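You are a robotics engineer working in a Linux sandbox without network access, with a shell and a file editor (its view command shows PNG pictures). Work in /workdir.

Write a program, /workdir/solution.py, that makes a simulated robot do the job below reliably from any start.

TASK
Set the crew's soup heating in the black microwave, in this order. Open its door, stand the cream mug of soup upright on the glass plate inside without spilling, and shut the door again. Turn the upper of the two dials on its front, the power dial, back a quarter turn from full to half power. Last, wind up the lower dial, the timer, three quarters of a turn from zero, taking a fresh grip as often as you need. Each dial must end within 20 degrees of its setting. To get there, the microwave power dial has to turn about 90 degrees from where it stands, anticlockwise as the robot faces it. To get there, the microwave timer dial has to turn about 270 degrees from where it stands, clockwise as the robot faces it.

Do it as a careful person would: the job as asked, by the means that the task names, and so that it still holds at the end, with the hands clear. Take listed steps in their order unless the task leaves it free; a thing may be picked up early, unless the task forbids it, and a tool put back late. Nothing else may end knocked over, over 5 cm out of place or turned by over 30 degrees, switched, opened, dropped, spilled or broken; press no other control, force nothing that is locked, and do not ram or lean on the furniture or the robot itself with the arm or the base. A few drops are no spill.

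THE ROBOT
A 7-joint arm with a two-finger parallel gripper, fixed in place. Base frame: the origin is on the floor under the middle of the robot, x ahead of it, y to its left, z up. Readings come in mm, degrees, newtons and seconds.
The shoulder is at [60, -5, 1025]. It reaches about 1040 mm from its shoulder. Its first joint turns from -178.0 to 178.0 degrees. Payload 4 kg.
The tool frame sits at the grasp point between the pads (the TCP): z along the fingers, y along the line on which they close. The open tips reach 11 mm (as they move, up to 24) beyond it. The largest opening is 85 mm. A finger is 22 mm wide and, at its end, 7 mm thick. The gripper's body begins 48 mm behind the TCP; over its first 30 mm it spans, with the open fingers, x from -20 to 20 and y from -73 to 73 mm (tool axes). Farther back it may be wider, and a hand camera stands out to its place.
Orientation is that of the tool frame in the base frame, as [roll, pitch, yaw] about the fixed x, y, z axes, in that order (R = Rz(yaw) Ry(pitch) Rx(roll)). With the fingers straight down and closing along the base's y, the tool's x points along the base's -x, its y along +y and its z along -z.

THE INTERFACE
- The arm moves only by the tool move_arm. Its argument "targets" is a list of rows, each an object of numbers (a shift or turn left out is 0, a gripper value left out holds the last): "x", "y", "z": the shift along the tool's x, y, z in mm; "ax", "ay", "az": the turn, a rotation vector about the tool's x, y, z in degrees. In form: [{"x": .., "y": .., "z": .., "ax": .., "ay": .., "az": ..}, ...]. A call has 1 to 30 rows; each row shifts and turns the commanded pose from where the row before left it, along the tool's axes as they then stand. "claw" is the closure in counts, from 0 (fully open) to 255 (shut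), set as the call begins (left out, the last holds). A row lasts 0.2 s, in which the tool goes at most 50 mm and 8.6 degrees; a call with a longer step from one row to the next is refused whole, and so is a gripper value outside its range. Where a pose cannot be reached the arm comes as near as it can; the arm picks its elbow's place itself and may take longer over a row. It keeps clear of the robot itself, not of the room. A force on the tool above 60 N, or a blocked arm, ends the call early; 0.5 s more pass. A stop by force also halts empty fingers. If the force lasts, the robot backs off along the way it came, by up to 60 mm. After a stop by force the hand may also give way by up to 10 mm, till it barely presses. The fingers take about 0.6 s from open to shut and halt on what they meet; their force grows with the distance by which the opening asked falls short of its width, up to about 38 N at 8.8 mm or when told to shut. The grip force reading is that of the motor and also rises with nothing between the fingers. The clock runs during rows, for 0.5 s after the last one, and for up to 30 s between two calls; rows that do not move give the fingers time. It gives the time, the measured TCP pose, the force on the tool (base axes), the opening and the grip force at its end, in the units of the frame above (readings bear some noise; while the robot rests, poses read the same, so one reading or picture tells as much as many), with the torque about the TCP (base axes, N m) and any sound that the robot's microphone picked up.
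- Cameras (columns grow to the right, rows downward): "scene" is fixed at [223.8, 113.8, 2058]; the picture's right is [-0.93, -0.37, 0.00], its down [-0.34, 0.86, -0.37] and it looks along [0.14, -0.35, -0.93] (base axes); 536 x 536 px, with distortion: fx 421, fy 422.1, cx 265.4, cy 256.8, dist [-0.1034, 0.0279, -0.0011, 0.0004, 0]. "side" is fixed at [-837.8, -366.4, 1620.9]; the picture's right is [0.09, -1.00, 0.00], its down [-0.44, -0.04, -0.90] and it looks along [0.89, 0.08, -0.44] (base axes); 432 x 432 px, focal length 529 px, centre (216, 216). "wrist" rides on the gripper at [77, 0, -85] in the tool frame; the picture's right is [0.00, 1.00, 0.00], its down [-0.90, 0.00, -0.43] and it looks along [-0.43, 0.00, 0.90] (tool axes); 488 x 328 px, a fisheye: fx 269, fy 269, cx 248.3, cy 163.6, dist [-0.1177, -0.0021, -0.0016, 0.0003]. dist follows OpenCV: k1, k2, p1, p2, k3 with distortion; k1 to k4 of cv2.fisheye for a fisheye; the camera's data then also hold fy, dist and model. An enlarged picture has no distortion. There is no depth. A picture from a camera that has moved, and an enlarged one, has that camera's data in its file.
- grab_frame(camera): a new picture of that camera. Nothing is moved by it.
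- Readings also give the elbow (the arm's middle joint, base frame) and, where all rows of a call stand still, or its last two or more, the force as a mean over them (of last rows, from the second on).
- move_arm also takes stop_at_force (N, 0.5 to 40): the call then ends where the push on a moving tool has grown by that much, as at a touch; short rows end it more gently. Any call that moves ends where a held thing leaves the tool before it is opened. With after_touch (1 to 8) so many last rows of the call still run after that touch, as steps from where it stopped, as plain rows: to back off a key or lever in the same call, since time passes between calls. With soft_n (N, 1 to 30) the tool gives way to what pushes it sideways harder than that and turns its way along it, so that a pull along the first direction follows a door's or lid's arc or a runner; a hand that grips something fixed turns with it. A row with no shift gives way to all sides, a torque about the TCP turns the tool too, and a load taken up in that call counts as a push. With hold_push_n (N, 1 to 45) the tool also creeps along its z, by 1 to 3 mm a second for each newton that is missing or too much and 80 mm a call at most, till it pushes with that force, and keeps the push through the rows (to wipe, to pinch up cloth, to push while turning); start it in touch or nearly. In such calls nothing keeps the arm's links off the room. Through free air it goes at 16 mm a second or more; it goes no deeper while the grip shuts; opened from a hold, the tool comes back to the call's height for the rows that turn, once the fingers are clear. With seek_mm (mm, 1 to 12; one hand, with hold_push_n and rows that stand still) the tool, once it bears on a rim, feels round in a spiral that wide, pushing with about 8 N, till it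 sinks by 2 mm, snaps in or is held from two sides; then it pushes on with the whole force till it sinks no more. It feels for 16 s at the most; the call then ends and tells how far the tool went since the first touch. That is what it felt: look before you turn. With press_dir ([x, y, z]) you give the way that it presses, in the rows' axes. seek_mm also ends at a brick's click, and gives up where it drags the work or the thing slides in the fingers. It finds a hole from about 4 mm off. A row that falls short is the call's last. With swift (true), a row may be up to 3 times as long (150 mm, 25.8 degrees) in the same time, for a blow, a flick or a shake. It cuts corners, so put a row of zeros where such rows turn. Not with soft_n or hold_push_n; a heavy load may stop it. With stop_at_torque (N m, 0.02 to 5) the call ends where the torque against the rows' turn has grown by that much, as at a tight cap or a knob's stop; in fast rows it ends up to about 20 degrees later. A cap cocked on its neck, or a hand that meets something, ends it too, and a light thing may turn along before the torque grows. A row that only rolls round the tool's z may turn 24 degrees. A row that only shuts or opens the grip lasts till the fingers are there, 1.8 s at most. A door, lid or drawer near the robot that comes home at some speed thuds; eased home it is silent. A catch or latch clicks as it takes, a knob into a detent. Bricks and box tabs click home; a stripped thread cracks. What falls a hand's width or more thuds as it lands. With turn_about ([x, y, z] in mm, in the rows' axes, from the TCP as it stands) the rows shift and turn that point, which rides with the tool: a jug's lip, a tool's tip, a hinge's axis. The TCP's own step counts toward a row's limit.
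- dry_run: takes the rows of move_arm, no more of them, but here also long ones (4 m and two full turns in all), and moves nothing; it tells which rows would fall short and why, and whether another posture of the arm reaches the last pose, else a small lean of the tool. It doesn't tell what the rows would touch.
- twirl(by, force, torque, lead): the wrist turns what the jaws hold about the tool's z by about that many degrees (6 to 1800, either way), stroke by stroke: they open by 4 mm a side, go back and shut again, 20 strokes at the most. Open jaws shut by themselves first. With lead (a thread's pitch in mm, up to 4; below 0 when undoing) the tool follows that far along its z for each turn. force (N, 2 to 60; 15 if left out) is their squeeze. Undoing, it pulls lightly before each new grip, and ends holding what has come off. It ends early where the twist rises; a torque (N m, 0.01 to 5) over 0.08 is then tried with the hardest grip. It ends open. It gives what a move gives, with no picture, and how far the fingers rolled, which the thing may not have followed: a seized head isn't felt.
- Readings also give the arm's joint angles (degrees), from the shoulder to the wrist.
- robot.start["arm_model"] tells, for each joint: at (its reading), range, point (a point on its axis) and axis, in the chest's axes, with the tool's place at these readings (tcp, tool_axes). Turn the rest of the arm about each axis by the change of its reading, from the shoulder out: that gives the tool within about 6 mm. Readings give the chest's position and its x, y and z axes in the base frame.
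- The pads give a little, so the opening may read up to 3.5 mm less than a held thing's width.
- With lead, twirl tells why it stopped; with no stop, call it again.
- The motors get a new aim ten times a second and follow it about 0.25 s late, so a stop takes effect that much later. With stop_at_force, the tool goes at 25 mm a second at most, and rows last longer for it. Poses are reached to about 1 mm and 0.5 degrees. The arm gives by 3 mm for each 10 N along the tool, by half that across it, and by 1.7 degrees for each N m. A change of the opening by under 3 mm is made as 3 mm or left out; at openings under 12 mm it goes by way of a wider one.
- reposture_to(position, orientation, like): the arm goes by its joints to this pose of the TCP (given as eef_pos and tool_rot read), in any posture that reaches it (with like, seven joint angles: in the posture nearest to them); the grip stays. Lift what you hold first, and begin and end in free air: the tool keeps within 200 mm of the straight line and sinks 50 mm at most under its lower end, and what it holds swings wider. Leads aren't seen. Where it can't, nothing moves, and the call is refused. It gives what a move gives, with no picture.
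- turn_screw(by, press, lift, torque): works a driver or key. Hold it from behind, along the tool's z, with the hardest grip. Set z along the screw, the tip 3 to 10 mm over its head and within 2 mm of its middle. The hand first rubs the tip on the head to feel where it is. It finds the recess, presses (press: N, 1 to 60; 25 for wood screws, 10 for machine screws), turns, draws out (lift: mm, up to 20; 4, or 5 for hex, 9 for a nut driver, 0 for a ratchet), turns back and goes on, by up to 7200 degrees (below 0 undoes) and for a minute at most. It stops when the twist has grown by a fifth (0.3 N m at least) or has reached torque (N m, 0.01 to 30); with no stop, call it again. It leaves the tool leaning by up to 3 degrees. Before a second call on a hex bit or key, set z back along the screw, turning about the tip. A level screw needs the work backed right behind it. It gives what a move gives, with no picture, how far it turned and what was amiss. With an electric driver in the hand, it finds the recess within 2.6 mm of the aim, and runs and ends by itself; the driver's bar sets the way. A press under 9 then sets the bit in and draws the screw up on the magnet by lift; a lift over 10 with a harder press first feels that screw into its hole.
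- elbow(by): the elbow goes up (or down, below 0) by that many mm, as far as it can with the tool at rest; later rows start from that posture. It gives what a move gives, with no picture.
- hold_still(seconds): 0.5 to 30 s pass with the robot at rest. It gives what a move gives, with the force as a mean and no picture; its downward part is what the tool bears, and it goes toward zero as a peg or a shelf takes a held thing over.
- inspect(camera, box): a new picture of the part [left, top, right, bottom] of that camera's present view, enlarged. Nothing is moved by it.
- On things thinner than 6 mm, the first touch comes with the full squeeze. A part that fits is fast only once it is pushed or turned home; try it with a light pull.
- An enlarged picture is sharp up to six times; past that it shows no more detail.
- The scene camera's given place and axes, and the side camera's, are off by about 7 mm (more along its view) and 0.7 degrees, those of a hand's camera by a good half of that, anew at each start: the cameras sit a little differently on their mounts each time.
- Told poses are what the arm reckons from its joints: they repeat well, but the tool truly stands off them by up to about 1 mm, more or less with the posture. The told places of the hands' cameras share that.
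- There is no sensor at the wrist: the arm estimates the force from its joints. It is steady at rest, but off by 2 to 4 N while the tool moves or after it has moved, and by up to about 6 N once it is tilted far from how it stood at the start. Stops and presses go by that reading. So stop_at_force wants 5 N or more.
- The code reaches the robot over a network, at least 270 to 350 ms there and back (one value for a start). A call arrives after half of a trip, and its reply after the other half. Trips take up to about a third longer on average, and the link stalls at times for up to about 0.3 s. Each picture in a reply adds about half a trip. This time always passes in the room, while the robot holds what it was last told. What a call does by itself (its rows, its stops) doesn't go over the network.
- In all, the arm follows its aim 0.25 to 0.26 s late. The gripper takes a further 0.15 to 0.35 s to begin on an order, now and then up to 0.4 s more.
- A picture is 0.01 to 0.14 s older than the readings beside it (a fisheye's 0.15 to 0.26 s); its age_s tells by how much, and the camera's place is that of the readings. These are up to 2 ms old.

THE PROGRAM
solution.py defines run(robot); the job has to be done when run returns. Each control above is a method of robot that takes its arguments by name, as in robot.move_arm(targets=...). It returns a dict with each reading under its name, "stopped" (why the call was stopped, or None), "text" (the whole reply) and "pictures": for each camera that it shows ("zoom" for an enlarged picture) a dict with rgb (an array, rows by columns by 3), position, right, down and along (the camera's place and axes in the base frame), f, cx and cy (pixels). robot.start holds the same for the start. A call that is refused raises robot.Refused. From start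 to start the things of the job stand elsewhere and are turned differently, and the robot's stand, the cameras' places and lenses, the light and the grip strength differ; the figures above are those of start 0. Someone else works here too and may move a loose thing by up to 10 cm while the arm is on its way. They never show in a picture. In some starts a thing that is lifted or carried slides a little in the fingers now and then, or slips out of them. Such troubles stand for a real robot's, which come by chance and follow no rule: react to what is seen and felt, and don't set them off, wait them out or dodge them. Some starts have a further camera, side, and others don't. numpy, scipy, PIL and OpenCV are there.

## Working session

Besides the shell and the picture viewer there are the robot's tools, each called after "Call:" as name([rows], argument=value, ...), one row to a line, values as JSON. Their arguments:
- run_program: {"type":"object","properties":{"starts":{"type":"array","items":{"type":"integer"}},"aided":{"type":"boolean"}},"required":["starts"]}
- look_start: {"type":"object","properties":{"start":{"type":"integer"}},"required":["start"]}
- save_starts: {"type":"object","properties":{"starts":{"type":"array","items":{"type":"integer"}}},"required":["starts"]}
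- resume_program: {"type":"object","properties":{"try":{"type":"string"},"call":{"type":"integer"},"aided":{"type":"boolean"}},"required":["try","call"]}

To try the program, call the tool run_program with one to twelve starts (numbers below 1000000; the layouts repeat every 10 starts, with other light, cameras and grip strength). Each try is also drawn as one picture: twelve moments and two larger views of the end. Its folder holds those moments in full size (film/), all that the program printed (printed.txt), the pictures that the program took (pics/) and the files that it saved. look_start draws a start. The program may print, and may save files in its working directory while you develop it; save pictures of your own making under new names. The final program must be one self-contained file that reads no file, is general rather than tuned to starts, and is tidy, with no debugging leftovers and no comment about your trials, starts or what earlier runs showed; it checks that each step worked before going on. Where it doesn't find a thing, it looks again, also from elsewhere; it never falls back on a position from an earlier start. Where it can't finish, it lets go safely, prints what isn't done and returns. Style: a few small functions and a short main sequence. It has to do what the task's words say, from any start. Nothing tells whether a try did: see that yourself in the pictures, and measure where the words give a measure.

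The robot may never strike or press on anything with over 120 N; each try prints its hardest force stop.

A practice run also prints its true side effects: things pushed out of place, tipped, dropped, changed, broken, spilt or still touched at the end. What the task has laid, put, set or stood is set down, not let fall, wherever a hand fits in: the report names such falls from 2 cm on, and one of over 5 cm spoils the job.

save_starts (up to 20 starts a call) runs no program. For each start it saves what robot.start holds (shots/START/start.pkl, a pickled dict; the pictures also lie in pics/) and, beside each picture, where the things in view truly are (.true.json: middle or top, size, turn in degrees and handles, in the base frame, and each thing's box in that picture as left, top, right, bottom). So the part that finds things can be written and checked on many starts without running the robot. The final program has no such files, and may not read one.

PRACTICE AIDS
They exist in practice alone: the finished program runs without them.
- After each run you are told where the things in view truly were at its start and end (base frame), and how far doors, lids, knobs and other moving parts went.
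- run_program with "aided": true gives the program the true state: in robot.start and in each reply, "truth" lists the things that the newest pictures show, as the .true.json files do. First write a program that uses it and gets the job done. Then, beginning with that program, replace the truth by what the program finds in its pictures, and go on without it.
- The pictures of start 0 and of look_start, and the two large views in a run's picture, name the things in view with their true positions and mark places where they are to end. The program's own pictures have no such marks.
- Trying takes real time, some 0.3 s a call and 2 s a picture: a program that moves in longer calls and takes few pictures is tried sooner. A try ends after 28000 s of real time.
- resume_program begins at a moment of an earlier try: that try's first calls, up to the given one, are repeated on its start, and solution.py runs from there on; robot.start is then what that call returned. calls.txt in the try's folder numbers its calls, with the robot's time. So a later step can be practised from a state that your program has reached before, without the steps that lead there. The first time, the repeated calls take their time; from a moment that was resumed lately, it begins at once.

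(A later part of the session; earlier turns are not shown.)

Call:
run_program(starts=[1,3,4,5,6,7,8,9], aided=true)

```text
start 1: the program ran to its end; ended at 233 s after 105 calls; force stops 0; side effects: none; picture: runs/008_start1/film.png
truly, at the start (base frame, mm): microwave door middle [363.0, -511.0, 1001.0], turned to 0.0 degrees (shut 0.0, open 100.0); crew mug middle [824.0, 61.0, 907.0], turned 43.0 degrees; microwave power dial middle [182.0, -653.0, 1054.0], turned to 180.0 degrees (shut 0.0, open 180.0); microwave timer dial middle [182.0, -653.0, 957.0], turned to 0.0 degrees (shut 0.0, open 300.0); crew towel middle [438.0, -665.0, 1133.0], its own corners [[452.0, -765.0, 1131.0], [456.0, -761.0, 1133.0], [453.0, -758.0, 1134.0], [448.0, -759.0, 1136.0]], 27% lying open
truly, at the end (base frame, mm): microwave door middle [363.0, -511.0, 1001.0], turned to -0.0 degrees (shut 0.0, open 100.0); crew mug middle [481.0, -640.0, 959.0], turned -87.0 degrees; microwave power dial middle [182.0, -653.0, 1054.0], turned to 89.9 degrees (shut 0.0, open 180.0); microwave timer dial middle [182.0, -653.0, 957.0], turned to 269.4 degrees (shut 0.0, open 300.0); glue dish middle [-71.0, -806.0, 873.0], turned 45.0 degrees; crew towel middle [438.0, -665.0, 1133.0], its own corners [[452.0, -765.0, 1131.0], [456.0, -761.0, 1133.0], [453.0, -758.0, 1134.0], [448.0, -759.0, 1136.0]], 27% lying open; microwave turntable middle [474.0, -634.0, 908.0], turned to 1010.4 degrees (shut 0.0, open 90.0); air compressor drain valve middle [-99.0, -940.0, 945.0], turned to 0.0 degrees (shut 0.0, open 80.0)
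truly, parts that move: microwave door turns from 0 (shut) to 100 (open) degrees: 0 at the start, 0 to 78.1 on the way, -0 at the end; microwave power dial turns from 0 (shut) to 180 (open) degrees: 180 at the start, 89.9 to 180 on the way, 89.9 at the end; microwave timer dial turns from 0 (shut) to 300 (open) degrees: 0 at the start, 0 to 270 on the way, 269.4 at the end; microwave turntable turns from 0 (shut) to 90 (open) degrees: 0 at the start, 0 to 1010.4 on the way, 1010.4 at the end; air compressor drain valve turns from 0 (shut) to 80 (open) degrees: 0 at the start, 0 to 0 on the way, 0 at the end; lunch box lid turns from 0 (shut) to 105 (open) degrees: -0 at the start, -0 to -0 on the way, -0 at the end; kettle switch turns from 0 (shut) to 14 (open) degrees: 0 at the start, 0 to 0 on the way, 0 at the end; kettle lid turns from 0 (shut) to 82 (open) degrees: -0 at the start, -0 to -0 on the way, -0 at the end
7.2] q [ 22 -99  97 115  58  -4  43] F [ 1.9  0.  -0.7] M [-0.14, 0.14, -0.26] op 31.5 []
  margin now [50.] [ 21.7 -99.3  97.1 114.9  58.2  -3.6  42.9]
 87 move t197 {'targets': 4} [ -91.  -401.    97.3] q [ 22 -98  98 115  58  -4  43] F [ 2.8  0.1 -1.9] M [-0.16, 0.12, -0.38] op 31.5 []
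dials [-0.0, 89.9, 0.0]
 89 move t200 {'targets': 10, 'stop_at_force': 8} [ -45.9 -400.3   96.9] q [ 29 -96 100 111  56  -9  43] F [ 2.5  0.2 -2. ] M [-0.25, 0.13, -0.58] op 31.5 []
met False
 90 move t201 {'targets': 1, 'claw': 255} [ -46.4 -401.4   96.8] q [ 28 -97  99 111  56  -7  42] F [ 1.5 -0.2 -1.9] M [-0.48, 0.06, -0.46] op 8.7 ['mean force: [2.04, -0.14, -1.94]']
 91 move t204 {'targets': 12, 'stop_at_torque': 1.5} [ -46.3 -400.7   97.2] q [  28 -101   94  111   12   -5    0] F [ 0.2  0.7 -1.7] M [-0.29, 0.38, -0.62] op 8.7 []
 92 move t206 {'targets': 1, 'claw': 159} [ -45.4 -399.8   97.3] q [  28 -101   94  111   12   -5    0] F [ 3.4  1.8 -1.7] M [-0.26, 0.11, -0.84] op 31.5 ['mean force: [1.88, 1.19, -1.85]']
 93 move t208 {'targets': 4} [ -91.1 -400.2   96.8] q [  22 -101   95  115   12   -2    0] F [ 2.3  0.4 -2.6] M [-0.09, -0.03, -0.77] op 31.9 []
dials [-0.0, 89.9, 89.3]
 95 move t214 {'targets': 25} [ -90.7 -400.9   96.6] q [ 24 -88 108 114  84 -18 101] F [ 3.   0.8 -2.4] M [-0.2, -0.12, -0.65] op 31.5 []
dials [-0.0, 89.9, 87.5]
 97 move t217 {'targets': 9, 'stop_at_force': 8} [ -45.  -401.1   96.6] q [ 31 -87 109 111  76 -20 107] F [ 2.2  1.6 -1.8] M [-0.17, 0.26, -0.65] op 31.5 []
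met False
 98 move t219 {'targets': 1, 'claw': 255} [ -46.2 -401.5   97.3] q [ 30 -87 109 111  76 -20 107] F [ 0.3  1.2 -1.3] M [-0.18, 0.38, -0.67] op 8.7 ['mean force: [1.16, 1.83, -1.33]']
 99 move t224 {'targets': 23, 'stop_at_torque': 1.5} [ -46.  -400.6   97.3] q [  28 -102   93  111   -3   -5   16] F [-0.7 -0.1  1.2] M [-0.36, 0.22, -0.16] op 8.7 []
100 move t226 {'targets': 1, 'claw': 159} [ -45.1 -400.1   96. ] q [  28 -102   93  111   -3   -5   16] F [ 2.2  0.1 -0.8] M [-0.24, 0.21, -0.43] op 31.5 ['mean force: [0.92, -0.04, 0.08]']
101 move t228 {'targets': 4} [ -91.7 -400.2   96.2] q [  22 -102   95  115   -3   -2   16] F [ 3.1 -0.8 -0.6] M [0.0, 0.06, -0.37] op 31.9 []
dials [-0.0, 89.9, 269.8]
  way 0 45 74.0
  route lack 0 (0, 0, 12, 31) [ 12. -94.  92. 123.  44.   0.  51.]
103 repo t232 {} [-159.3 -384.6  151.8] q [ 12 -94  92 123  38   0  56] F [ 2.6 -0.1 -1.8] M [0.02, -0.12, -0.48] op 31.5 []
  margin now [66.] [ 11.5 -93.6  92.2 123.1  38.5   0.2  55.7]

start 3: the program ran to its end; ended at 231 s after 104 calls; force stops 0; side effects: none; picture: runs/008_start3/film.png
truly, at the start (base frame, mm): microwave door middle [363.0, -511.0, 1001.0], turned to 0.0 degrees (shut 0.0, open 100.0); crew mug middle [696.0, -93.0, 907.0], turned 3.0 degrees; microwave power dial middle [182.0, -653.0, 1054.0], turned to 180.0 degrees (shut 0.0, open 180.0); microwave timer dial middle [182.0, -653.0, 957.0], turned to 0.0 degrees (shut 0.0, open 300.0)
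truly, at the end (base frame, mm): microwave door middle [363.0, -511.0, 1001.0], turned to -0.0 degrees (shut 0.0, open 100.0); crew mug middle [473.0, -636.0, 959.0], turned -128.0 degrees; microwave power dial middle [182.0, -653.0, 1054.0], turned to 90.1 degrees (shut 0.0, open 180.0); microwave timer dial middle [182.0, -653.0, 957.0], turned to 269.8 degrees (shut 0.0, open 300.0); glue dish middle [-71.0, -806.0, 873.0], turned 45.0 degrees; crew towel middle [438.0, -665.0, 1133.0], its own corners [[452.0, -765.0, 1131.0], [456.0, -761.0, 1133.0], [453.0, -758.0, 1134.0], [448.0, -759.0, 1136.0]], 27% lying open; microwave turntable middle [474.0, -634.0, 908.0], turned to 1001.5 degrees (shut 0.0, open 90.0); air compressor drain valve middle [-99.0, -940.0, 945.0], turned to 0.0 degrees (shut 0.0, open 80.0)
truly, parts that move: microwave door turns from 0 (shut) to 100 (open) degrees: 0 at the start, 0 to 78 on the way, -0 at the end; microwave power dial turns from 0 (shut) to 180 (open) degrees: 180 at the start, 89.7 to 180 on the way, 90.1 at the end; microwave timer dial turns from 0 (shut) to 300 (open) degrees: 0 at the start, 0 to 270.3 on the way, 269.8 at the end; microwave turntable turns from 0 (shut) to 90 (open) degrees: 0 at the start, 0 to 1001.5 on the way, 1001.5 at the end; lunch box lid turns from 0 (shut) to 105 (open) degrees: -0 at the start, -0 to -0 on the way, -0 at the end; kettle switch turns from 0 (shut) to 14 (open) degrees: 0 at the start, 0 to 0 on the way, 0 at the end; kettle lid turns from 0 (shut) to 82 (open) degrees: -0 at the start, -0 to -0 on the way, -0 at the end; air compressor drain valve turns from 0 (shut) to 80 (open) degrees: 0 at the start, 0 to 0 on the way, 0 at the end
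85 repo t194 {} [ -90.9 -400.6   96.7] q [ 27 -80 117 115  83 -29   8] F [-5.8  0.2 -2.1] M [-0.13, -0.01, 0.71] op 31.6 []
  margin now [50.] [ 26.6 -80.1 117.3 114.8  82.9 -29.1   7.9]
 86 move t195 {'targets': 4} [ -90.8 -401.2   96.8] q [ 27 -80 117 115  83 -29   8] F [-4.9  0.2 -2.5] M [-0.25, -0.14, 0.76] op 31.6 []
dials [-0.0, 90.1, 0.0]
 88 move t198 {'targets': 9, 'stop_at_force': 8} [ -45.7 -401.3   97.2] q [ 33 -81 116 111  77 -29  12] F [-4.6 -2.1 -1. ] M [-0.08, 0.09, 0.96] op 31.6 []
met False
 89 move t200 {'targets': 1, 'claw': 255} [ -46.2 -401.6   97.3] q [ 33 -81 116 111  77 -29  12] F [-5.6 -1.9 -1.3] M [-0.06, 0.1, 0.98] op 8.8 ['mean force: [-5.26, -1.68, -1.22]']
 90 move t203 {'targets': 12, 'stop_at_torque': 1.5} [ -46.2 -401.3   97.4] q [ 29 -96  99 111  56  -8 -47] F [-7.  -1.9 -2.3] M [-0.24, 0.07, 0.9] op 8.8 []
 91 move t204 {'targets': 1, 'claw': 159} [ -45.9 -400.6   97.3] q [ 29 -96  99 111  56  -8 -47] F [-5.7 -0.7 -2.4] M [-0.21, 0.05, 0.87] op 31.6 ['mean force: [-6.67, -0.82, -2.56]']
 92 move t206 {'targets': 4} [ -91.3 -400.9   97.3] q [ 22 -99  97 115  57  -4 -46] F [-5.7 -0.2 -1.3] M [0.02, -0.06, 0.86] op 31.6 []
dials [-0.0, 90.1, 89.5]
 94 move t212 {'targets': 25} [ -90.8 -401.1   96.8] q [ 29 -76 123 115  82 -36  96] F [-5.  -1.  -0.1] M [0.01, 0.32, 0.73] op 31.6 []
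dials [-0.0, 90.1, 87.7]
 96 move t216 {'targets': 9, 'stop_at_force': 8} [ -45.7 -401.4   96.7] q [ 35 -76 122 111  77 -35  99] F [-4.3 -0.2 -0.4] M [0.11, 0.24, 0.71] op 31.6 []
met False
 97 move t217 {'targets': 1, 'claw': 255} [ -46.2 -401.4   97.1] q [ 35 -76 122 111  77 -35  98] F [-4.7  0.3  1.2] M [0.04, 0.18, 0.73] op 8.8 ['mean force: [-4.64, 0.1, 0.19]']
 98 move t223 {'targets': 23, 'stop_at_torque': 1.5} [ -46.2 -401.9   97. ] q [  28 -100   95  111   27   -5  -15] F [-6.4 -1.1  1.8] M [-0.14, 0.22, 0.76] op 8.8 []
 99 move t224 {'targets': 1, 'claw': 159} [ -46.  -400.7   96.6] q [  28 -100   95  111   26   -5  -15] F [-4.  -1.1 -1.7] M [-0.03, 0.0, 0.72] op 31.6 ['mean force: [-5.39, -0.76, -0.51]']
100 move t226 {'targets': 4} [ -91.6 -400.7   96.9] q [  22 -101   96  115   27   -2  -15] F [-3.7 -0.7 -2.7] M [-0.27, -0.13, 0.68] op 31.6 []
dials [-0.0, 90.1, 270.2]
  way 0 55 73.0
  route lack 0 (0, 0, 12, 31) [ 12. -94.  92. 123.  70.   1.  25.]
102 repo t230 {} [-159.3 -385.   152.6] q [ 12 -94  92 123  67   1  27] F [-3.9 -1.9 -3.5] M [-0.24, -0.1, 0.77] op 31.6 []
  margin now [66.] [ 11.6 -93.7  91.7 123.   67.    1.   27.2]

start 4: the program crashed; ended at 171 s after 75 calls; force stops 1, the hardest at 88 N; side effects: mug1 tipped; spilled 115 ml or g; something was spilt; picture: runs/008_start4/film.png
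truly, at the start (base frame, mm): microwave door middle [363.0, -511.0, 1001.0], turned to 0.0 degrees (shut 0.0, open 100.0); crew mug middle [841.0, -163.0, 907.0], turned 146.0 degrees; microwave power dial middle [182.0, -653.0, 1054.0], turned to 180.0 degrees (shut 0.0, open 180.0); microwave timer dial middle [182.0, -653.0, 957.0], turned to 0.0 degrees (shut 0.0, open 300.0); crew towel middle [438.0, -665.0, 1133.0], its own corners [[452.0, -765.0, 1131.0], [456.0, -761.0, 1133.0], [453.0, -758.0, 1134.0], [448.0, -759.0, 1136.0]], 27% lying open; lunch box lid middle [582.0, -270.0, 927.0], turned to -0.0 degrees (shut 0.0, open 105.0)
truly, at the end (base frame, mm): microwave door middle [323.0, -297.0, 1001.0], turned to 77.9 degrees (shut 0.0, open 100.0); crew mug middle [358.0, -476.0, 914.0], turned 33.0 degrees; microwave plate top [474.0, -634.0, 912.0], turned -148.0 degrees; microwave power dial middle [182.0, -653.0, 1054.0], turned to 180.0 degrees (shut 0.0, open 180.0); microwave timer dial middle [182.0, -653.0, 957.0], turned to 0.0 degrees (shut 0.0, open 300.0); microwave turntable middle [474.0, -634.0, 908.0], turned to -12.9 degrees (shut 0.0, open 90.0); crew towel middle [438.0, -665.0, 1133.0], its own corners [[452.0, -765.0, 1131.0], [456.0, -761.0, 1133.0], [453.0, -758.0, 1134.0], [448.0, -759.0, 1136.0]], 27% lying open; lunch box lid middle [582.0, -270.0, 927.0], turned to -0.0 degrees (shut 0.0, open 105.0); lunch box middle [580.0, -269.0, 881.0], turned 53.0 degrees; kettle switch middle [768.0, -369.0, 898.0], turned to 0.0 degrees (shut 0.0, open 14.0)
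truly, parts that move: microwave door turns from 0 (shut) to 100 (open) degrees: 0 at the start, 0 to 77.9 on the way, 77.9 at the end; microwave power dial turns from 0 (shut) to 180 (open) degrees: 180 at the start, 180 to 180 on the way, 180 at the end; microwave timer dial turns from 0 (shut) to 300 (open) degrees: 0 at the start, 0 to 0 on the way, 0 at the end; lunch box lid turns from 0 (shut) to 105 (open) degrees: -0 at the start, -0 to -0 on the way, -0 at the end; microwave turntable turns from 0 (shut) to 90 (open) degrees: 0 at the start, -12.9 to 0 on the way, -12.9 at the end; air compressor drain valve turns from 0 (shut) to 80 (open) degrees: 0 at the start, 0 to 0 on the way, 0 at the end; kettle switch turns from 0 (shut) to 14 (open) degrees: 0 at the start, 0 to 0 on the way, 0 at the end; kettle lid turns from 0 (shut) to 82 (open) degrees: -0 at the start, -0 to -0 on the way, -0 at the end
te lack 0 (6, 0, 11, 45) [ 22. -82.  95. 130.  71.  -4.  15.]
 64 repo t151 {} [-156.  -209.2  238.4] q [-12  -3  55 105   7  49 -28] F [-1.8  0.8  1.6] M [0.19, -0.07, -0.02] op 85.2 []
 65 repo t154 {} [-148.1 -282.4  245.5] q [ 11 -43  75 119  35  24 -11] F [0.8 1.2 0.4] M [0.13, 0.04, -0.24] op 85.2 []
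 66 repo t156 {} [-117.5 -245.6  161.2] q [ 22 -83  94 130  69  -2  18] F [0.6 1.  1.4] M [0.24, 0.02, -0.45] op 85.2 []
  margin now [38.] [ 21.6 -82.9  93.8 129.7  68.8  -2.5  18.2]
mug [ -55.  -228.9    0. ] 54.0 0
 69 move t159 {'targets': 5} [-121.9 -245.8   52. ] q [ 21 -97 107 129  78  -5  28] F [-1.4  2.2  3.5] M [0.49, 0.32, -0.35] op 85.2 []
 70 move t163 {'targets': 14, 'stop_at_force': 8} [ -56.1 -229.9   46.8] q [ 35 -88 115 124  68 -20  33] F [0.1 1.5 1.6] M [0.28, 0.27, -0.43] op 85.2 []
met False
 71 move t165 {'targets': 1, 'claw': 255} [ -56.1 -230.4   47. ] q [ 36 -88 116 124  67 -21  34] F [0.5 1.9 0.8] M [0.27, 0.14, -0.54] op 78.0 ['mean force: [0.53, 2.14, 1.38]']
held [ -54.6 -230.8    0. ] 0
 73 move t168 {'targets': 6} [ -54.5 -229.   123.4] q [ 35 -78 107 126  60 -18  28] F [-0.5  1.7  0. ] M [0.43, 0.43, -0.55] op 79.5 []
held [ -59.8 -231.3   20. ] 0
 75 move t171 {'targets': 10} [  96.2 -198.3  148.9] q [ 59 -68 112 110  44 -21  28] F [-5.2  4.9  2.9] M [0.24, 0.05, -0.56] op 2.5 ['stops so far: 1, the hardest at 88 N', 'stopped in row 9: the force on the tool passed its limit at 88 N (the readings are from after the stop); the commanded pose is now the measured one']
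Traceback (most recent call last):
  File "solution.py", line 29, in run
    load_mug(arm,oven)
    ~~~~~~~~^^^^^^^^^^
  File "/workdir/sol.py", line 442, in load_mug
    insert(arm, oven, mug)
    ~~~~~~^^^^^^^^^^^^^^^^
  File "/workdir/sol.py", line 427, in insert
    arm.move(inside, mm=30)
    ~~~~~~~~^^^^^^^^^^^^^^^
  File "/workdir/sol.py", line 248, in move
    if not self.trace(between([self.pose, *poses], mm, 8, ease=True)):
           ~~~~~~~~~~^^^^^^^^^^^^^^^^^^^^^^^^^^^^^^^^^^^^^^^^^^^^^^^^
  File "/workdir/sol.py", line 242, in trace
    reply = self.do("move_arm", targets=rows[first:first + 30], **guard)
  File "/workdir/sol.py", line 219, in do
    raise Trouble("the hand ran into something")
sol.Trouble: the hand ran into something

start 5: the program ran to its end; ended at 266 s after 109 calls; force stops 0; side effects: none; picture: runs/008_start5/film.png
truly, at the start (base frame, mm): microwave door middle [568.0, -354.0, 1001.0], turned to 0.0 degrees (shut 0.0, open 100.0); crew mug middle [580.0, 179.0, 907.0], turned 90.0 degrees; microwave power dial middle [541.0, -583.0, 1054.0], turned to 180.0 degrees (shut 0.0, open 180.0); microwave timer dial middle [541.0, -583.0, 957.0], turned to 0.0 degrees (shut 0.0, open 300.0); lunch box lid middle [553.0, -29.0, 927.0], turned to -0.0 degrees (shut 0.0, open 105.0)
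truly, at the end (base frame, mm): microwave door middle [568.0, -354.0, 1001.0], turned to -0.0 degrees (shut 0.0, open 100.0); crew mug middle [736.0, -359.0, 959.0], turned 63.0 degrees; microwave power dial middle [541.0, -583.0, 1054.0], turned to 89.5 degrees (shut 0.0, open 180.0); microwave timer dial middle [541.0, -583.0, 957.0], turned to 269.3 degrees (shut 0.0, open 300.0); glue dish middle [470.0, -870.0, 873.0], turned 90.0 degrees; crew towel middle [730.0, -410.0, 1133.0], its own corners [[810.0, -471.0, 1131.0], [811.0, -465.0, 1133.0], [807.0, -465.0, 1134.0], [804.0, -469.0, 1136.0]], 27% lying open; microwave turntable middle [734.0, -362.0, 908.0], turned to 1145.4 degrees (shut 0.0, open 90.0); air compressor drain valve middle [545.0, -985.0, 945.0], turned to 0.0 degrees (shut 0.0, open 80.0)
truly, parts that move: microwave door turns from 0 (shut) to 100 (open) degrees: 0 at the start, 0 to 78 on the way, -0 at the end; microwave power dial turns from 0 (shut) to 180 (open) degrees: 180 at the start, 89.5 to 180 on the way, 89.5 at the end; microwave timer dial turns from 0 (shut) to 300 (open) degrees: 0 at the start, 0 to 270.1 on the way, 269.3 at the end; lunch box lid turns from 0 (shut) to 105 (open) degrees: -0 at the start, -0 to -0 on the way, -0 at the end; microwave turntable turns from 0 (shut) to 90 (open) degrees: 0 at the start, 0 to 1145.4 on the way, 1145.4 at the end; air compressor drain valve turns from 0 (shut) to 80 (open) degrees: 0 at the start, 0 to 0 on the way, 0 at the end; kettle switch turns from 0 (shut) to 14 (open) degrees: 0 at the start, 0 to 0 on the way, 0 at the end; kettle lid turns from 0 (shut) to 82 (open) degrees: -0 at the start, -0 to -0 on the way, -0 at the end
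] q [-88  67 -14  73  92 -76 -40] F [ 2.4  5.3 -2.6] M [0.26, -0.45, -0.67] op 31.7 []
  margin now [50.] [-87.9  67.3 -13.6  72.7  92.3 -75.6 -40. ]
 91 move t226 {'targets': 4} [ -90.5 -401.    97. ] q [-88  67 -14  73  92 -76 -40] F [ 2.6  5.2 -3.2] M [0.15, -0.48, -0.72] op 31.7 []
dials [-0.0, 89.5, 0.0]
 93 move t229 {'targets': 9, 'stop_at_force': 8} [ -46.3 -400.3   96.9] q [-84  68 -14  70  90 -72 -40] F [ 2.6  4.7 -3.1] M [-0.01, -0.54, -0.59] op 31.7 []
met False
 94 move t231 {'targets': 1, 'claw': 255} [ -46.4 -400.5   96.8] q [-84  68 -14  70  90 -73 -41] F [ 2.4  3.9 -2.5] M [-0.02, -0.27, -0.35] op 8.6 ['mean force: [2.25, 4.27, -2.84]']
 95 move t234 {'targets': 12, 'stop_at_torque': 1.5} [ -46.6 -398.4   98.8] q [ -84   68  -14   70   90  -73 -131] F [-2.3 11.7 -2.5] M [0.08, -0.49, -0.32] op 8.6 []
 96 move t236 {'targets': 1, 'claw': 159} [ -46.6 -398.4   98.9] q [ -84   68  -14   71   90  -73 -131] F [ 2.4  4.6 -3.7] M [0.25, -0.45, -0.38] op 31.7 ['mean force: [2.43, 4.78, -3.9]']
 97 move t238 {'targets': 4} [ -91.2 -401.4   97.5] q [ -88   67  -13   73   92  -76 -130] F [ 2.2  3.7 -2.9] M [0.26, -0.57, -0.25] op 31.7 []
dials [-0.0, 89.5, 89.3]
 99 move t244 {'targets': 25} [ -91.1 -400.9   96.7] q [-89  68 -16  72  94 -74  50] F [ 3.   5.1 -3.8] M [0.3, -0.57, -0.58] op 31.7 []
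dials [-0.0, 89.5, 87.5]
101 move t248 {'targets': 10, 'stop_at_force': 8} [ -45.4 -400.5   96.9] q [-85  69 -16  70  92 -71  49] F [ 2.1  4.5 -3.1] M [0.22, -0.47, -0.59] op 31.7 []
met False
102 move t250 {'targets': 1, 'claw': 255} [ -45.7 -400.3   99.1] q [-85  68 -16  70  92 -71  49] F [ 0.5  5.6 -0.8] M [-0.02, -0.36, -0.61] op 8.6 ['mean force: [1.15, 5.49, -1.76]']
103 move t255 {'targets': 23, 'stop_at_torque': 1.5} [ -45.6 -400.7   98.8] q [ -84   68  -15   70   90  -72 -131] F [-0.2  6.9  2.8] M [-0.03, -0.45, -0.43] op 8.6 []
104 move t257 {'targets': 1, 'claw': 159} [ -45.6 -400.7   98.7] q [ -84   68  -15   70   90  -72 -131] F [ 1.8  4.1 -2.1] M [0.11, -0.28, -0.34] op 31.7 ['mean force: [1.91, 4.04, -1.91]']
105 move t259 {'targets': 4} [ -91.  -401.3   94.8] q [ -88   68  -14   72   92  -76 -131] F [ 2.5  4.6 -3.6] M [-0.01, -0.63, -0.54] op 31.7 []
dials [-0.0, 89.5, 269.9]
  way 0 73 90.0
  route lack 0 (0, 0, 12, 29) [-96.  60. -15.  79.  97. -79. -42.]
107 repo t265 {} [-159.5 -385.   152. ] q [-94  59 -13  79  96 -80 -42] F [ 3.7  3.9 -4.2] M [0.07, -0.53, -0.48] op 32.0 []
  margin now [89.] [-94.5  59.4 -12.9  79.4  95.8 -80.5 -42.3]

start 6: the program ran to its end; ended at 262 s after 110 calls; force stops 0; side effects: none; picture: runs/008_start6/film.png
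truly, at the start (base frame, mm): microwave door middle [568.0, -404.0, 1001.0], turned to 0.0 degrees (shut 0.0, open 100.0); crew mug middle [582.0, 192.0, 907.0], turned 176.0 degrees; microwave power dial middle [541.0, -633.0, 1054.0], turned to 180.0 degrees (shut 0.0, open 180.0); microwave timer dial middle [541.0, -633.0, 957.0], turned to 0.0 degrees (shut 0.0, open 300.0); lunch box lid middle [553.0, -79.0, 927.0], turned to -0.0 degrees (shut 0.0, open 105.0)
truly, at the end (base frame, mm): microwave door middle [568.0, -404.0, 1001.0], turned to 0.0 degrees (shut 0.0, open 100.0); crew mug middle [735.0, -396.0, 959.0], turned 40.0 degrees; microwave power dial middle [541.0, -633.0, 1054.0], turned to 89.9 degrees (shut 0.0, open 180.0); microwave timer dial middle [541.0, -633.0, 957.0], turned to 269.6 degrees (shut 0.0, open 300.0); glue dish middle [470.0, -920.0, 873.0], turned 90.0 degrees; crew towel middle [730.0, -460.0, 1133.0], its own corners [[810.0, -521.0, 1131.0], [811.0, -515.0, 1133.0], [807.0, -515.0, 1134.0], [804.0, -519.0, 1136.0]], 27% lying open; microwave turntable middle [734.0, -412.0, 908.0], turned to 1064.6 degrees (shut 0.0, open 90.0); air compressor drain valve middle [545.0, -1035.0, 945.0], turned to 0.0 degrees (shut 0.0, open 80.0)
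truly, parts that move: microwave door turns from 0 (shut) to 100 (open) degrees: 0 at the start, 0 to 78.2 on the way, 0 at the end; microwave power dial turns from 0 (shut) to 180 (open) degrees: 180 at the start, 89.9 to 180 on the way, 89.9 at the end; microwave timer dial turns from 0 (shut) to 300 (open) degrees: 0 at the start, 0 to 270.4 on the way, 269.6 at the end; lunch box lid turns from 0 (shut) to 105 (open) degrees: -0 at the start, -0 to -0 on the way, -0 at the end; microwave turntable turns from 0 (shut) to 90 (open) degrees: 0 at the start, 0 to 1064.6 on the way, 1064.6 at the end; air compressor drain valve turns from 0 (shut) to 80 (open) degrees: 0 at the start, 0 to 0 on the way, 0 at the end; kettle lid turns from 0 (shut) to 82 (open) degrees: -0 at the start, -0 to -0 on the way, -0 at the end; kettle switch turns from 0 (shut) to 14 (open) degrees: 0 at the start, 0 to 0 on the way, 0 at the end
00.7   96.7] q [-83  72  -2  58  86 -82 -49] F [-3.7 -1.4  3.1] M [-0.52, 0.07, 0.63] op 31.6 []
  margin now [50.] [-82.6  71.6  -2.2  58.4  86.3 -82.5 -49.4]
 92 move t224 {'targets': 4} [ -90.8 -400.8   96.8] q [-83  72  -2  58  86 -82 -50] F [-2.7 -1.   2.2] M [-0.56, -0.01, 0.55] op 31.6 []
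dials [0.0, 89.9, 0.0]
 94 move t227 {'targets': 9, 'stop_at_force': 8} [ -45.3 -401.1   97. ] q [-79  72  -3  56  85 -79 -52] F [-2.4 -3.1  1.3] M [-0.45, -0.11, 0.64] op 31.6 []
met False
 95 move t229 {'targets': 1, 'claw': 255} [ -45.8 -401.1   97.1] q [-79  72  -3  56  85 -79 -51] F [-2.3 -3.4  0.8] M [-0.56, -0.28, 0.73] op 8.8 ['mean force: [-2.51, -3.18, 1.01]']
 96 move t232 {'targets': 12, 'stop_at_torque': 1.5} [ -46.1 -400.5   97.6] q [ -80   73   -5   56   87  -78 -141] F [0.3 1.5 0.7] M [-0.7, -0.4, 0.28] op 8.8 []
 97 move t233 {'targets': 1, 'claw': 159} [ -47.  -401.4   97.5] q [ -80   73   -5   55   87  -78 -142] F [-3.5 -0.2  1.4] M [-0.53, -0.25, 0.28] op 31.6 ['mean force: [-1.89, 0.45, 0.61]']
 98 move t235 {'targets': 4} [ -92.  -401.6   97.3] q [ -84   72   -4   58   88  -82 -140] F [ 0.7 -2.4  0.3] M [-0.45, -0.37, 0.69] op 31.6 []
dials [0.0, 89.9, 89.9]
100 move t241 {'targets': 25} [ -91.1 -400.8   96.8] q [-82  72  -1  58  85 -83  41] F [-3.4 -0.1 -0.8] M [-0.45, -0.57, 0.34] op 31.6 []
dials [0.0, 89.9, 88.1]
102 move t245 {'targets': 10, 'stop_at_force': 8} [ -45.7 -400.1   97.4] q [-78  72  -1  56  83 -80  39] F [-3.7 -0.7  0.4] M [-0.56, -0.31, 0.54] op 31.6 []
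met False
103 move t246 {'targets': 1, 'claw': 255} [ -45.8 -400.3   97.6] q [-78  72  -1  56  83 -80  39] F [-1.3 -1.5  3.2] M [-0.61, -0.24, 0.71] op 8.8 ['mean force: [-2.17, -0.95, 1.69]']
104 move t252 {'targets': 23, 'stop_at_torque': 1.5} [ -46.1 -401.7   97.5] q [ -80   73   -5   55   87  -78 -141] F [-3.2 -2.1  2.3] M [-0.62, -0.41, 0.5] op 8.8 []
105 move t253 {'targets': 1, 'claw': 159} [ -46.2 -401.7   96.6] q [ -80   73   -5   55   87  -78 -141] F [-3.1 -0.8  1.2] M [-0.51, -0.31, 0.27] op 31.6 ['mean force: [-3.35, -1.56, 1.19]']
106 move t254 {'targets': 4} [ -91.4 -401.3   96. ] q [ -84   72   -4   58   88  -81 -140] F [-1.4 -2.5  0.8] M [-0.46, -0.28, 0.61] op 31.6 []
dials [0.0, 89.9, 270.2]
  way 0 90 90.0
  route lack 0 (0, 0, 12, 31) [-89.  63.  -2.  66.  90. -87. -50.]
108 repo t261 {} [-159.4 -385.   151.8] q [-88  63  -1  66  90 -87 -51] F [-2.3 -0.4 -1.6] M [-0.38, -0.52, 0.32] op 31.6 []
  margin now [89.] [-88.4  63.4  -1.3  66.3  89.6 -87.4 -50.6]

start 7: the program ran to its end; ended at 241 s after 109 calls; force stops 0; side effects: none; picture: runs/008_start7/film.png
truly, at the start (base frame, mm): microwave door middle [364.0, -510.0, 1001.0], turned to 0.0 degrees (shut 0.0, open 100.0); crew mug middle [784.0, -140.0, 907.0], turned -43.0 degrees; microwave power dial middle [182.0, -653.0, 1054.0], turned to 180.0 degrees (shut 0.0, open 180.0); microwave timer dial middle [182.0, -653.0, 957.0], turned to 0.0 degrees (shut 0.0, open 300.0); crew towel middle [438.0, -665.0, 1133.0], its own corners [[452.0, -765.0, 1131.0], [456.0, -761.0, 1133.0], [453.0, -758.0, 1134.0], [448.0, -759.0, 1136.0]], 27% lying open
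truly, at the end (base frame, mm): microwave door middle [364.0, -510.0, 1001.0], turned to -0.0 degrees (shut 0.0, open 100.0); crew mug middle [474.0, -639.0, 959.0], turned -102.0 degrees; microwave power dial middle [182.0, -653.0, 1054.0], turned to 89.6 degrees (shut 0.0, open 180.0); microwave timer dial middle [182.0, -653.0, 957.0], turned to 269.4 degrees (shut 0.0, open 300.0); glue dish middle [-71.0, -806.0, 873.0], turned 45.0 degrees; crew towel middle [438.0, -665.0, 1133.0], its own corners [[452.0, -765.0, 1131.0], [456.0, -761.0, 1133.0], [453.0, -758.0, 1134.0], [448.0, -759.0, 1136.0]], 27% lying open; microwave turntable middle [474.0, -634.0, 908.0], turned to 1026.3 degrees (shut 0.0, open 90.0); air compressor drain valve middle [-99.0, -940.0, 945.0], turned to 0.0 degrees (shut 0.0, open 80.0)
truly, parts that move: microwave door turns from 0 (shut) to 100 (open) degrees: 0 at the start, 0 to 78.3 on the way, -0 at the end; microwave power dial turns from 0 (shut) to 180 (open) degrees: 180 at the start, 89.6 to 180 on the way, 89.6 at the end; microwave timer dial turns from 0 (shut) to 300 (open) degrees: 0 at the start, 0 to 270 on the way, 269.4 at the end; microwave turntable turns from 0 (shut) to 90 (open) degrees: 0 at the start, 0 to 1026.3 on the way, 1026.3 at the end; lunch box lid turns from 0 (shut) to 105 (open) degrees: -0 at the start, -0 to -0 on the way, -0 at the end; kettle switch turns from 0 (shut) to 14 (open) degrees: 0 at the start, 0 to 0 on the way, 0 at the end; kettle lid turns from 0 (shut) to 82 (open) degrees: -0 at the start, -0 to -0 on the way, -0 at the end; radio tuning knob turns from 0 (shut) to 270 (open) degrees: 0 at the start, 0 to 0 on the way, 0 at the end
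2 -401.5   97.1] q [  22 -100   97  115   52   -3   50] F [ 1.5 -0.9 -0.3] M [-0.33, -0.28, 0.21] op 31.8 []
  margin now [50.] [ 21.6 -99.6  96.6 114.8  51.8  -2.9  49.5]
 91 move t204 {'targets': 4} [ -90.4 -400.3   97. ] q [ 22 -99  97 115  52  -3  50] F [ 1.3 -0.8  0.1] M [-0.37, -0.21, 0.24] op 31.8 []
dials [-0.0, 89.6, 0.0]
 93 move t207 {'targets': 9, 'stop_at_force': 8} [ -46.5 -400.9   97.1] q [ 28 -98  98 111  50  -7  49] F [ 0.8 -0.1  0.6] M [-0.2, -0.03, 0.28] op 31.8 []
met False
 94 move t209 {'targets': 1, 'claw': 255} [ -46.7 -401.4   97.1] q [ 28 -98  98 111  50  -7  49] F [ 0.2 -1.   1.6] M [0.08, 0.2, 0.17] op 8.8 ['mean force: [0.64, -0.46, 0.89]']
 95 move t212 {'targets': 12, 'stop_at_torque': 1.5} [ -46.7 -401.1   97.5] q [  28 -101   94  111    6   -5    6] F [-3.1  0.4  0.1] M [-0.29, 0.06, 0.55] op 8.8 []
 96 move t214 {'targets': 1, 'claw': 159} [ -46. -401.   97.] q [  28 -101   94  111    6   -4    6] F [ 1.1 -0.7  0.2] M [-0.18, -0.11, 0.28] op 31.8 ['mean force: [-0.77, -0.25, 0.1]']
 97 move t215 {'targets': 4} [ -90.9 -400.7   96.8] q [  22 -101   95  115    6   -2    6] F [ 2.2 -2.3 -0.5] M [-0.11, -0.25, 0.3] op 31.8 []
dials [-0.0, 89.6, 89.5]
 99 move t222 {'targets': 25} [ -91.1 -401.7   97.5] q [ 23 -90 106 115  83 -15 103] F [ 1.5  0.1 -0.1] M [-0.23, -0.08, 0.17] op 31.8 []
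dials [-0.0, 89.6, 87.7]
101 move t225 {'targets': 10, 'stop_at_force': 8} [ -46.1 -400.4   96.1] q [ 30 -88 108 111  74 -19 109] F [ 0.9  1.  -0.2] M [-0.34, -0.11, 0.2] op 31.8 []
met False
102 move t227 {'targets': 1, 'claw': 255} [ -46.1 -400.4   97.4] q [ 30 -88 108 111  74 -19 109] F [1.6 0.6 2. ] M [-0.44, -0.23, -0.06] op 8.8 ['mean force: [1.11, 0.95, 0.97]']
103 move t232 {'targets': 23, 'stop_at_torque': 1.5} [ -46.2 -402.8   97.5] q [  28 -102   93  111   -7   -5   19] F [ 1.4 -3.3  5.2] M [-0.16, 0.09, -0.22] op 8.8 []
104 move t234 {'targets': 1, 'claw': 159} [ -46.2 -402.8   97.5] q [  28 -102   93  111   -7   -5   19] F [1.6 0.7 0.8] M [-0.04, 0.12, 0.12] op 31.8 ['mean force: [1.52, 0.62, 1.21]']
105 move t236 {'targets': 4} [ -91.4 -401.3   96. ] q [  22 -102   95  115   -7   -2   19] F [ 2.6 -0.6  0.8] M [0.03, -0.17, 0.05] op 31.8 []
dials [-0.0, 89.6, 269.8]
  way 0 61 74.0
  route lack 0 (0, 0, 12, 30) [ 12. -94.  92. 123.  36.   0.  59.]
107 repo t240 {} [-159.3 -385.   151.9] q [ 12 -94  92 123  35   1  59] F [ 1.7 -1.1 -0.9] M [-0.22, -0.24, 0.12] op 31.8 []
  margin now [66.] [ 11.6 -93.9  92.  122.9  35.1   0.6  59.4]

start 8: the program ran to its end; ended at 240 s after 104 calls; force stops 0; side effects: none; picture: runs/008_start8/film.png
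truly, at the start (base frame, mm): microwave door middle [618.0, -354.0, 1001.0], turned to 0.0 degrees (shut 0.0, open 100.0); crew mug middle [634.0, 177.0, 907.0], turned 91.0 degrees; microwave power dial middle [591.0, -583.0, 1054.0], turned to 180.0 degrees (shut 0.0, open 180.0); microwave timer dial middle [591.0, -583.0, 957.0], turned to 0.0 degrees (shut 0.0, open 300.0)
truly, at the end (base frame, mm): microwave door middle [618.0, -354.0, 1001.0], turned to 0.0 degrees (shut 0.0, open 100.0); crew mug middle [788.0, -358.0, 959.0], turned 13.0 degrees; microwave power dial middle [591.0, -583.0, 1054.0], turned to 89.5 degrees (shut 0.0, open 180.0); microwave timer dial middle [591.0, -583.0, 957.0], turned to 269.5 degrees (shut 0.0, open 300.0); glue dish middle [520.0, -870.0, 873.0], turned 90.0 degrees; crew towel middle [780.0, -410.0, 1133.0], its own corners [[860.0, -471.0, 1131.0], [861.0, -465.0, 1133.0], [857.0, -465.0, 1134.0], [854.0, -469.0, 1136.0]], 27% lying open; microwave turntable middle [784.0, -362.0, 908.0], turned to 1073.5 degrees (shut 0.0, open 90.0); air compressor drain valve middle [595.0, -985.0, 945.0], turned to 0.0 degrees (shut 0.0, open 80.0)
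truly, parts that move: microwave door turns from 0 (shut) to 100 (open) degrees: 0 at the start, 0 to 77.9 on the way, 0 at the end; microwave power dial turns from 0 (shut) to 180 (open) degrees: 180 at the start, 89.5 to 180 on the way, 89.5 at the end; microwave timer dial turns from 0 (shut) to 300 (open) degrees: 0 at the start, 0 to 270.2 on the way, 269.5 at the end; microwave turntable turns from 0 (shut) to 90 (open) degrees: 0 at the start, 0 to 1073.5 on the way, 1073.5 at the end; air compressor drain valve turns from 0 (shut) to 80 (open) degrees: 0 at the start, 0 to 0 on the way, 0 at the end; lunch box lid turns from 0 (shut) to 105 (open) degrees: -0 at the start, -0 to -0 on the way, -0 at the end; kettle lid turns from 0 (shut) to 82 (open) degrees: -0 at the start, -0 to -0 on the way, -0 at the end; kettle switch turns from 0 (shut) to 14 (open) degrees: 0 at the start, 0 to 0 on the way, 0 at the end
3  73 -36  69 107 -58 -43] F [ 3.2  0.3 -0.2] M [0.0, 0.05, 0.05] op 31.6 []
  margin now [50.] [-93.   73.3 -36.4  69.4 107.3 -58.1 -43.3]
 86 move t202 {'targets': 4} [ -90.7 -401.5   96.9] q [-93  73 -36  69 107 -58 -43] F [ 2.2  0.3 -0.9] M [-0.01, -0.05, 0.01] op 31.6 []
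dials [0.0, 89.5, 0.0]
 88 move t205 {'targets': 9, 'stop_at_force': 8} [ -45.3 -399.9   97.4] q [-88  74 -36  66 105 -56 -44] F [1.3 2.1 0.2] M [-0.18, -0.02, -0.31] op 31.6 []
met False
 89 move t206 {'targets': 1, 'claw': 255} [ -46.  -401.3   97.5] q [-88  74 -36  66 105 -56 -44] F [ 1.  -0.2  0.1] M [-0.17, -0.07, -0.33] op 8.7 ['mean force: [1.3, 0.94, 0.27]']
 90 move t210 {'targets': 12, 'stop_at_torque': 1.5} [ -46.  -401.5   97.2] q [ -86   73  -31   66  100  -59 -132] F [ 1.8 -2.  -1.4] M [-0.3, -0.19, -0.31] op 8.7 []
 91 move t211 {'targets': 1, 'claw': 159} [ -45.6 -400.4   97.2] q [ -86   73  -31   66  100  -59 -133] F [ 2.2 -0.2 -2. ] M [-0.24, -0.28, 0.05] op 31.6 ['mean force: [1.88, -0.66, -1.6]']
 92 move t212 {'targets': 4} [ -91.4 -400.3   96.6] q [ -90   71  -30   70  101  -62 -132] F [ 4.4  0.7 -1.6] M [0.05, -0.3, -0.13] op 31.6 []
dials [0.0, 89.5, 89.3]
 94 move t219 {'targets': 25} [ -90.1 -400.7   96.6] q [-97  77 -47  69 118 -52  43] F [ 1.  -0.5  0.6] M [-0.1, 0.02, 0.15] op 31.6 []
dials [0.0, 89.5, 87.5]
 96 move t222 {'targets': 9, 'stop_at_force': 8} [ -46.1 -401.    97.5] q [-92  78 -47  66 116 -50  43] F [ 1.6 -0.7 -0.9] M [-0.01, -0.18, 0.07] op 31.6 []
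met False
 97 move t224 {'targets': 1, 'claw': 255} [ -46.6 -401.2   97.1] q [-92  78 -47  65 116 -50  43] F [ 2.2 -1.1 -1.3] M [-0.03, -0.21, 0.13] op 8.7 ['mean force: [1.87, -0.78, -1.29]']
 98 move t229 {'targets': 23, 'stop_at_torque': 1.5} [ -46.6 -401.6   97.3] q [ -86   73  -32   66  102  -59 -134] F [-2.1 -0.4 -0.6] M [-0.12, -0.13, -0.19] op 8.7 []
 99 move t231 {'targets': 1, 'claw': 159} [ -45.  -400.6   97.7] q [ -86   73  -32   66  102  -59 -134] F [ 1.2  0.7 -0.9] M [-0.1, -0.25, -0.03] op 31.6 ['mean force: [-0.51, 0.18, -1.32]']
100 move t233 {'targets': 4} [ -90.7 -400.4   98.2] q [ -90   71  -30   69  102  -62 -132] F [ 3.  -0.3 -1.4] M [0.12, -0.23, 0.17] op 31.6 []
dials [0.0, 89.5, 270.1]
  way 0 90 90.0
  route lack 0 (0, 0, 12, 33) [-103.   67.  -42.   78.  113.  -58.  -46.]
102 repo t239 {} [-159.4 -384.8  152.2] q [-102   66  -39   78  110  -60  -45] F [ 3.4  1.5 -0.4] M [-0.11, -0.15, -0.23] op 31.6 []
  margin now [89.] [-101.9   65.8  -38.6   77.9  109.9  -60.4  -45.4]

start 9: the program ran to its end; ended at 273 s after 125 calls; force stops 0; side effects: none; picture: runs/008_start9/film.png
truly, at the start (base frame, mm): microwave door middle [364.0, -510.0, 1001.0], turned to 0.0 degrees (shut 0.0, open 100.0); crew mug middle [807.0, 43.0, 907.0], turned -145.0 degrees; microwave power dial middle [182.0, -653.0, 1054.0], turned to 180.0 degrees (shut 0.0, open 180.0); microwave timer dial middle [182.0, -653.0, 957.0], turned to 0.0 degrees (shut 0.0, open 300.0); crew towel middle [438.0, -665.0, 1133.0], its own corners [[452.0, -765.0, 1131.0], [456.0, -761.0, 1133.0], [453.0, -758.0, 1134.0], [448.0, -759.0, 1136.0]], 27% lying open
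truly, at the end (base frame, mm): microwave door middle [364.0, -510.0, 1001.0], turned to -0.0 degrees (shut 0.0, open 100.0); crew mug middle [488.0, -635.0, 959.0], turned -52.0 degrees; microwave power dial middle [182.0, -653.0, 1054.0], turned to 90.0 degrees (shut 0.0, open 180.0); microwave timer dial middle [182.0, -653.0, 957.0], turned to 269.3 degrees (shut 0.0, open 300.0); glue dish middle [-71.0, -806.0, 873.0], turned 45.0 degrees; crew towel middle [438.0, -665.0, 1133.0], its own corners [[452.0, -765.0, 1131.0], [456.0, -761.0, 1133.0], [453.0, -758.0, 1134.0], [448.0, -759.0, 1136.0]], 27% lying open; microwave turntable middle [474.0, -634.0, 908.0], turned to 1020.7 degrees (shut 0.0, open 90.0); air compressor drain valve middle [-99.0, -940.0, 945.0], turned to 0.0 degrees (shut 0.0, open 80.0)
truly, parts that move: microwave door turns from 0 (shut) to 100 (open) degrees: 0 at the start, 0 to 78.3 on the way, -0 at the end; microwave power dial turns from 0 (shut) to 180 (open) degrees: 180 at the start, 89.9 to 180 on the way, 90 at the end; microwave timer dial turns from 0 (shut) to 300 (open) degrees: 0 at the start, 0 to 269.9 on the way, 269.3 at the end; microwave turntable turns from 0 (shut) to 90 (open) degrees: 0 at the start, 0 to 1020.7 on the way, 1020.7 at the end; air compressor drain valve turns from 0 (shut) to 80 (open) degrees: 0 at the start, 0 to 0 on the way, 0 at the end; lunch box lid turns from 0 (shut) to 105 (open) degrees: -0 at the start, -0 to -0 on the way, -0 at the end; kettle switch turns from 0 (shut) to 14 (open) degrees: 0 at the start, 0 to 0 on the way, 0 at the end; kettle lid turns from 0 (shut) to 82 (open) degrees: -0 at the start, -0 to -0 on the way, -0 at the end

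106 repo t235 {} [ -90.8 -400.9   96.6] q [ 26 -80 117 115  83 -28   8] F [0.2 2.5 0. ] M [-0.33, -0.04, -0.35] op 31.5 []
  margin now [50.] [ 26.4 -80.3 116.8 114.8  82.7 -28.4   8.2]
107 move t237 {'targets': 4} [ -90.7 -401.    97.1] q [ 26 -80 117 115  83 -29   9] F [ 0.3  2.  -0.5] M [-0.29, -0.07, -0.44] op 31.5 []
dials [-0.0, 90.0, 0.0]
109 move t240 {'targets': 9, 'stop_at_force': 8} [ -46.2 -401.    98. ] q [ 33 -81 116 111  76 -28  12] F [0.6 1.2 0.6] M [-0.16, 0.23, -0.22] op 31.5 []
met False
110 move t242 {'targets': 1, 'claw': 255} [ -46.5 -401.3   97.9] q [ 33 -81 116 111  76 -28  12] F [-0.3  1.7  0.7] M [-0.13, 0.16, -0.09] op 8.7 ['mean force: [0.11, 1.32, 0.58]']
111 move t245 {'targets': 12, 'stop_at_torque': 1.5} [ -46.4 -401.8   97.4] q [ 28 -98  98 111  55  -7 -46] F [-3.8  1.3  2.2] M [-0.24, 0.24, 0.21] op 8.7 []
112 move t246 {'targets': 1, 'claw': 159} [ -46.  -400.4   96.7] q [ 28 -98  98 111  55  -7 -45] F [-1.   0.8 -0.5] M [-0.19, 0.02, -0.06] op 31.5 ['mean force: [-1.89, 1.21, 0.42]']
113 move t248 {'targets': 4} [ -90.8 -400.8   96.6] q [  22 -100   96  115   56   -2  -44] F [ 0.7  1.2 -0.4] M [-0.11, -0.08, -0.29] op 31.5 []
dials [-0.0, 90.0, 89.3]
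115 move t254 {'targets': 25} [ -91.1 -400.8   97.3] q [ 29 -75 123 115  82 -36  96] F [0.2 2.4 0. ] M [-0.13, 0.02, -0.41] op 31.5 []
dials [-0.0, 90.0, 87.5]
117 move t258 {'targets': 10, 'stop_at_force': 8} [ -46.1 -400.6   97.1] q [ 35 -76 122 111  77 -35  99] F [-0.7  1.6  0.4] M [-0.35, 0.14, -0.14] op 31.5 []
met False
118 move t259 {'targets': 1, 'claw': 255} [ -46.2 -400.5   97.3] q [ 35 -76 122 111  77 -35  99] F [-0.4  1.1  1.3] M [-0.37, 0.12, 0.2] op 8.7 ['mean force: [-0.37, 1.29, 0.75]']
119 move t265 {'targets': 23, 'stop_at_torque': 1.5} [ -46.3 -401.8   97.2] q [  28 -100   95  111   27   -5  -16] F [1.6 1.2 3.6] M [-0.29, 0.04, -0.26] op 8.7 []
120 move t266 {'targets': 1, 'claw': 159} [ -46.5 -402.    96.1] q [  28 -100   95  111   28   -5  -16] F [0.9 1.1 1.5] M [0.03, 0.32, -0.24] op 31.5 ['mean force: [1.07, 1.37, 2.26]']
121 move t268 {'targets': 4} [ -91.2 -401.5   96.6] q [  22 -101   96  115   28   -2  -16] F [-0.1  0.1 -0.4] M [-0.06, -0.08, -0.2] op 31.5 []
dials [-0.0, 90.0, 269.7]
  way 0 54 74.0
  route lack 0 (0, 0, 12, 32) [ 12. -94.  92. 123.  63.   1.  32.]
123 repo t272 {} [-159.3 -384.9  152.4] q [ 12 -94  92 123  68   1  26] F [0.5 0.8 0.8] M [0.0, -0.05, -0.32] op 31.5 []
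  margin now [66.] [ 11.6 -93.6  91.8 123.   67.8   0.8  26.3]
```

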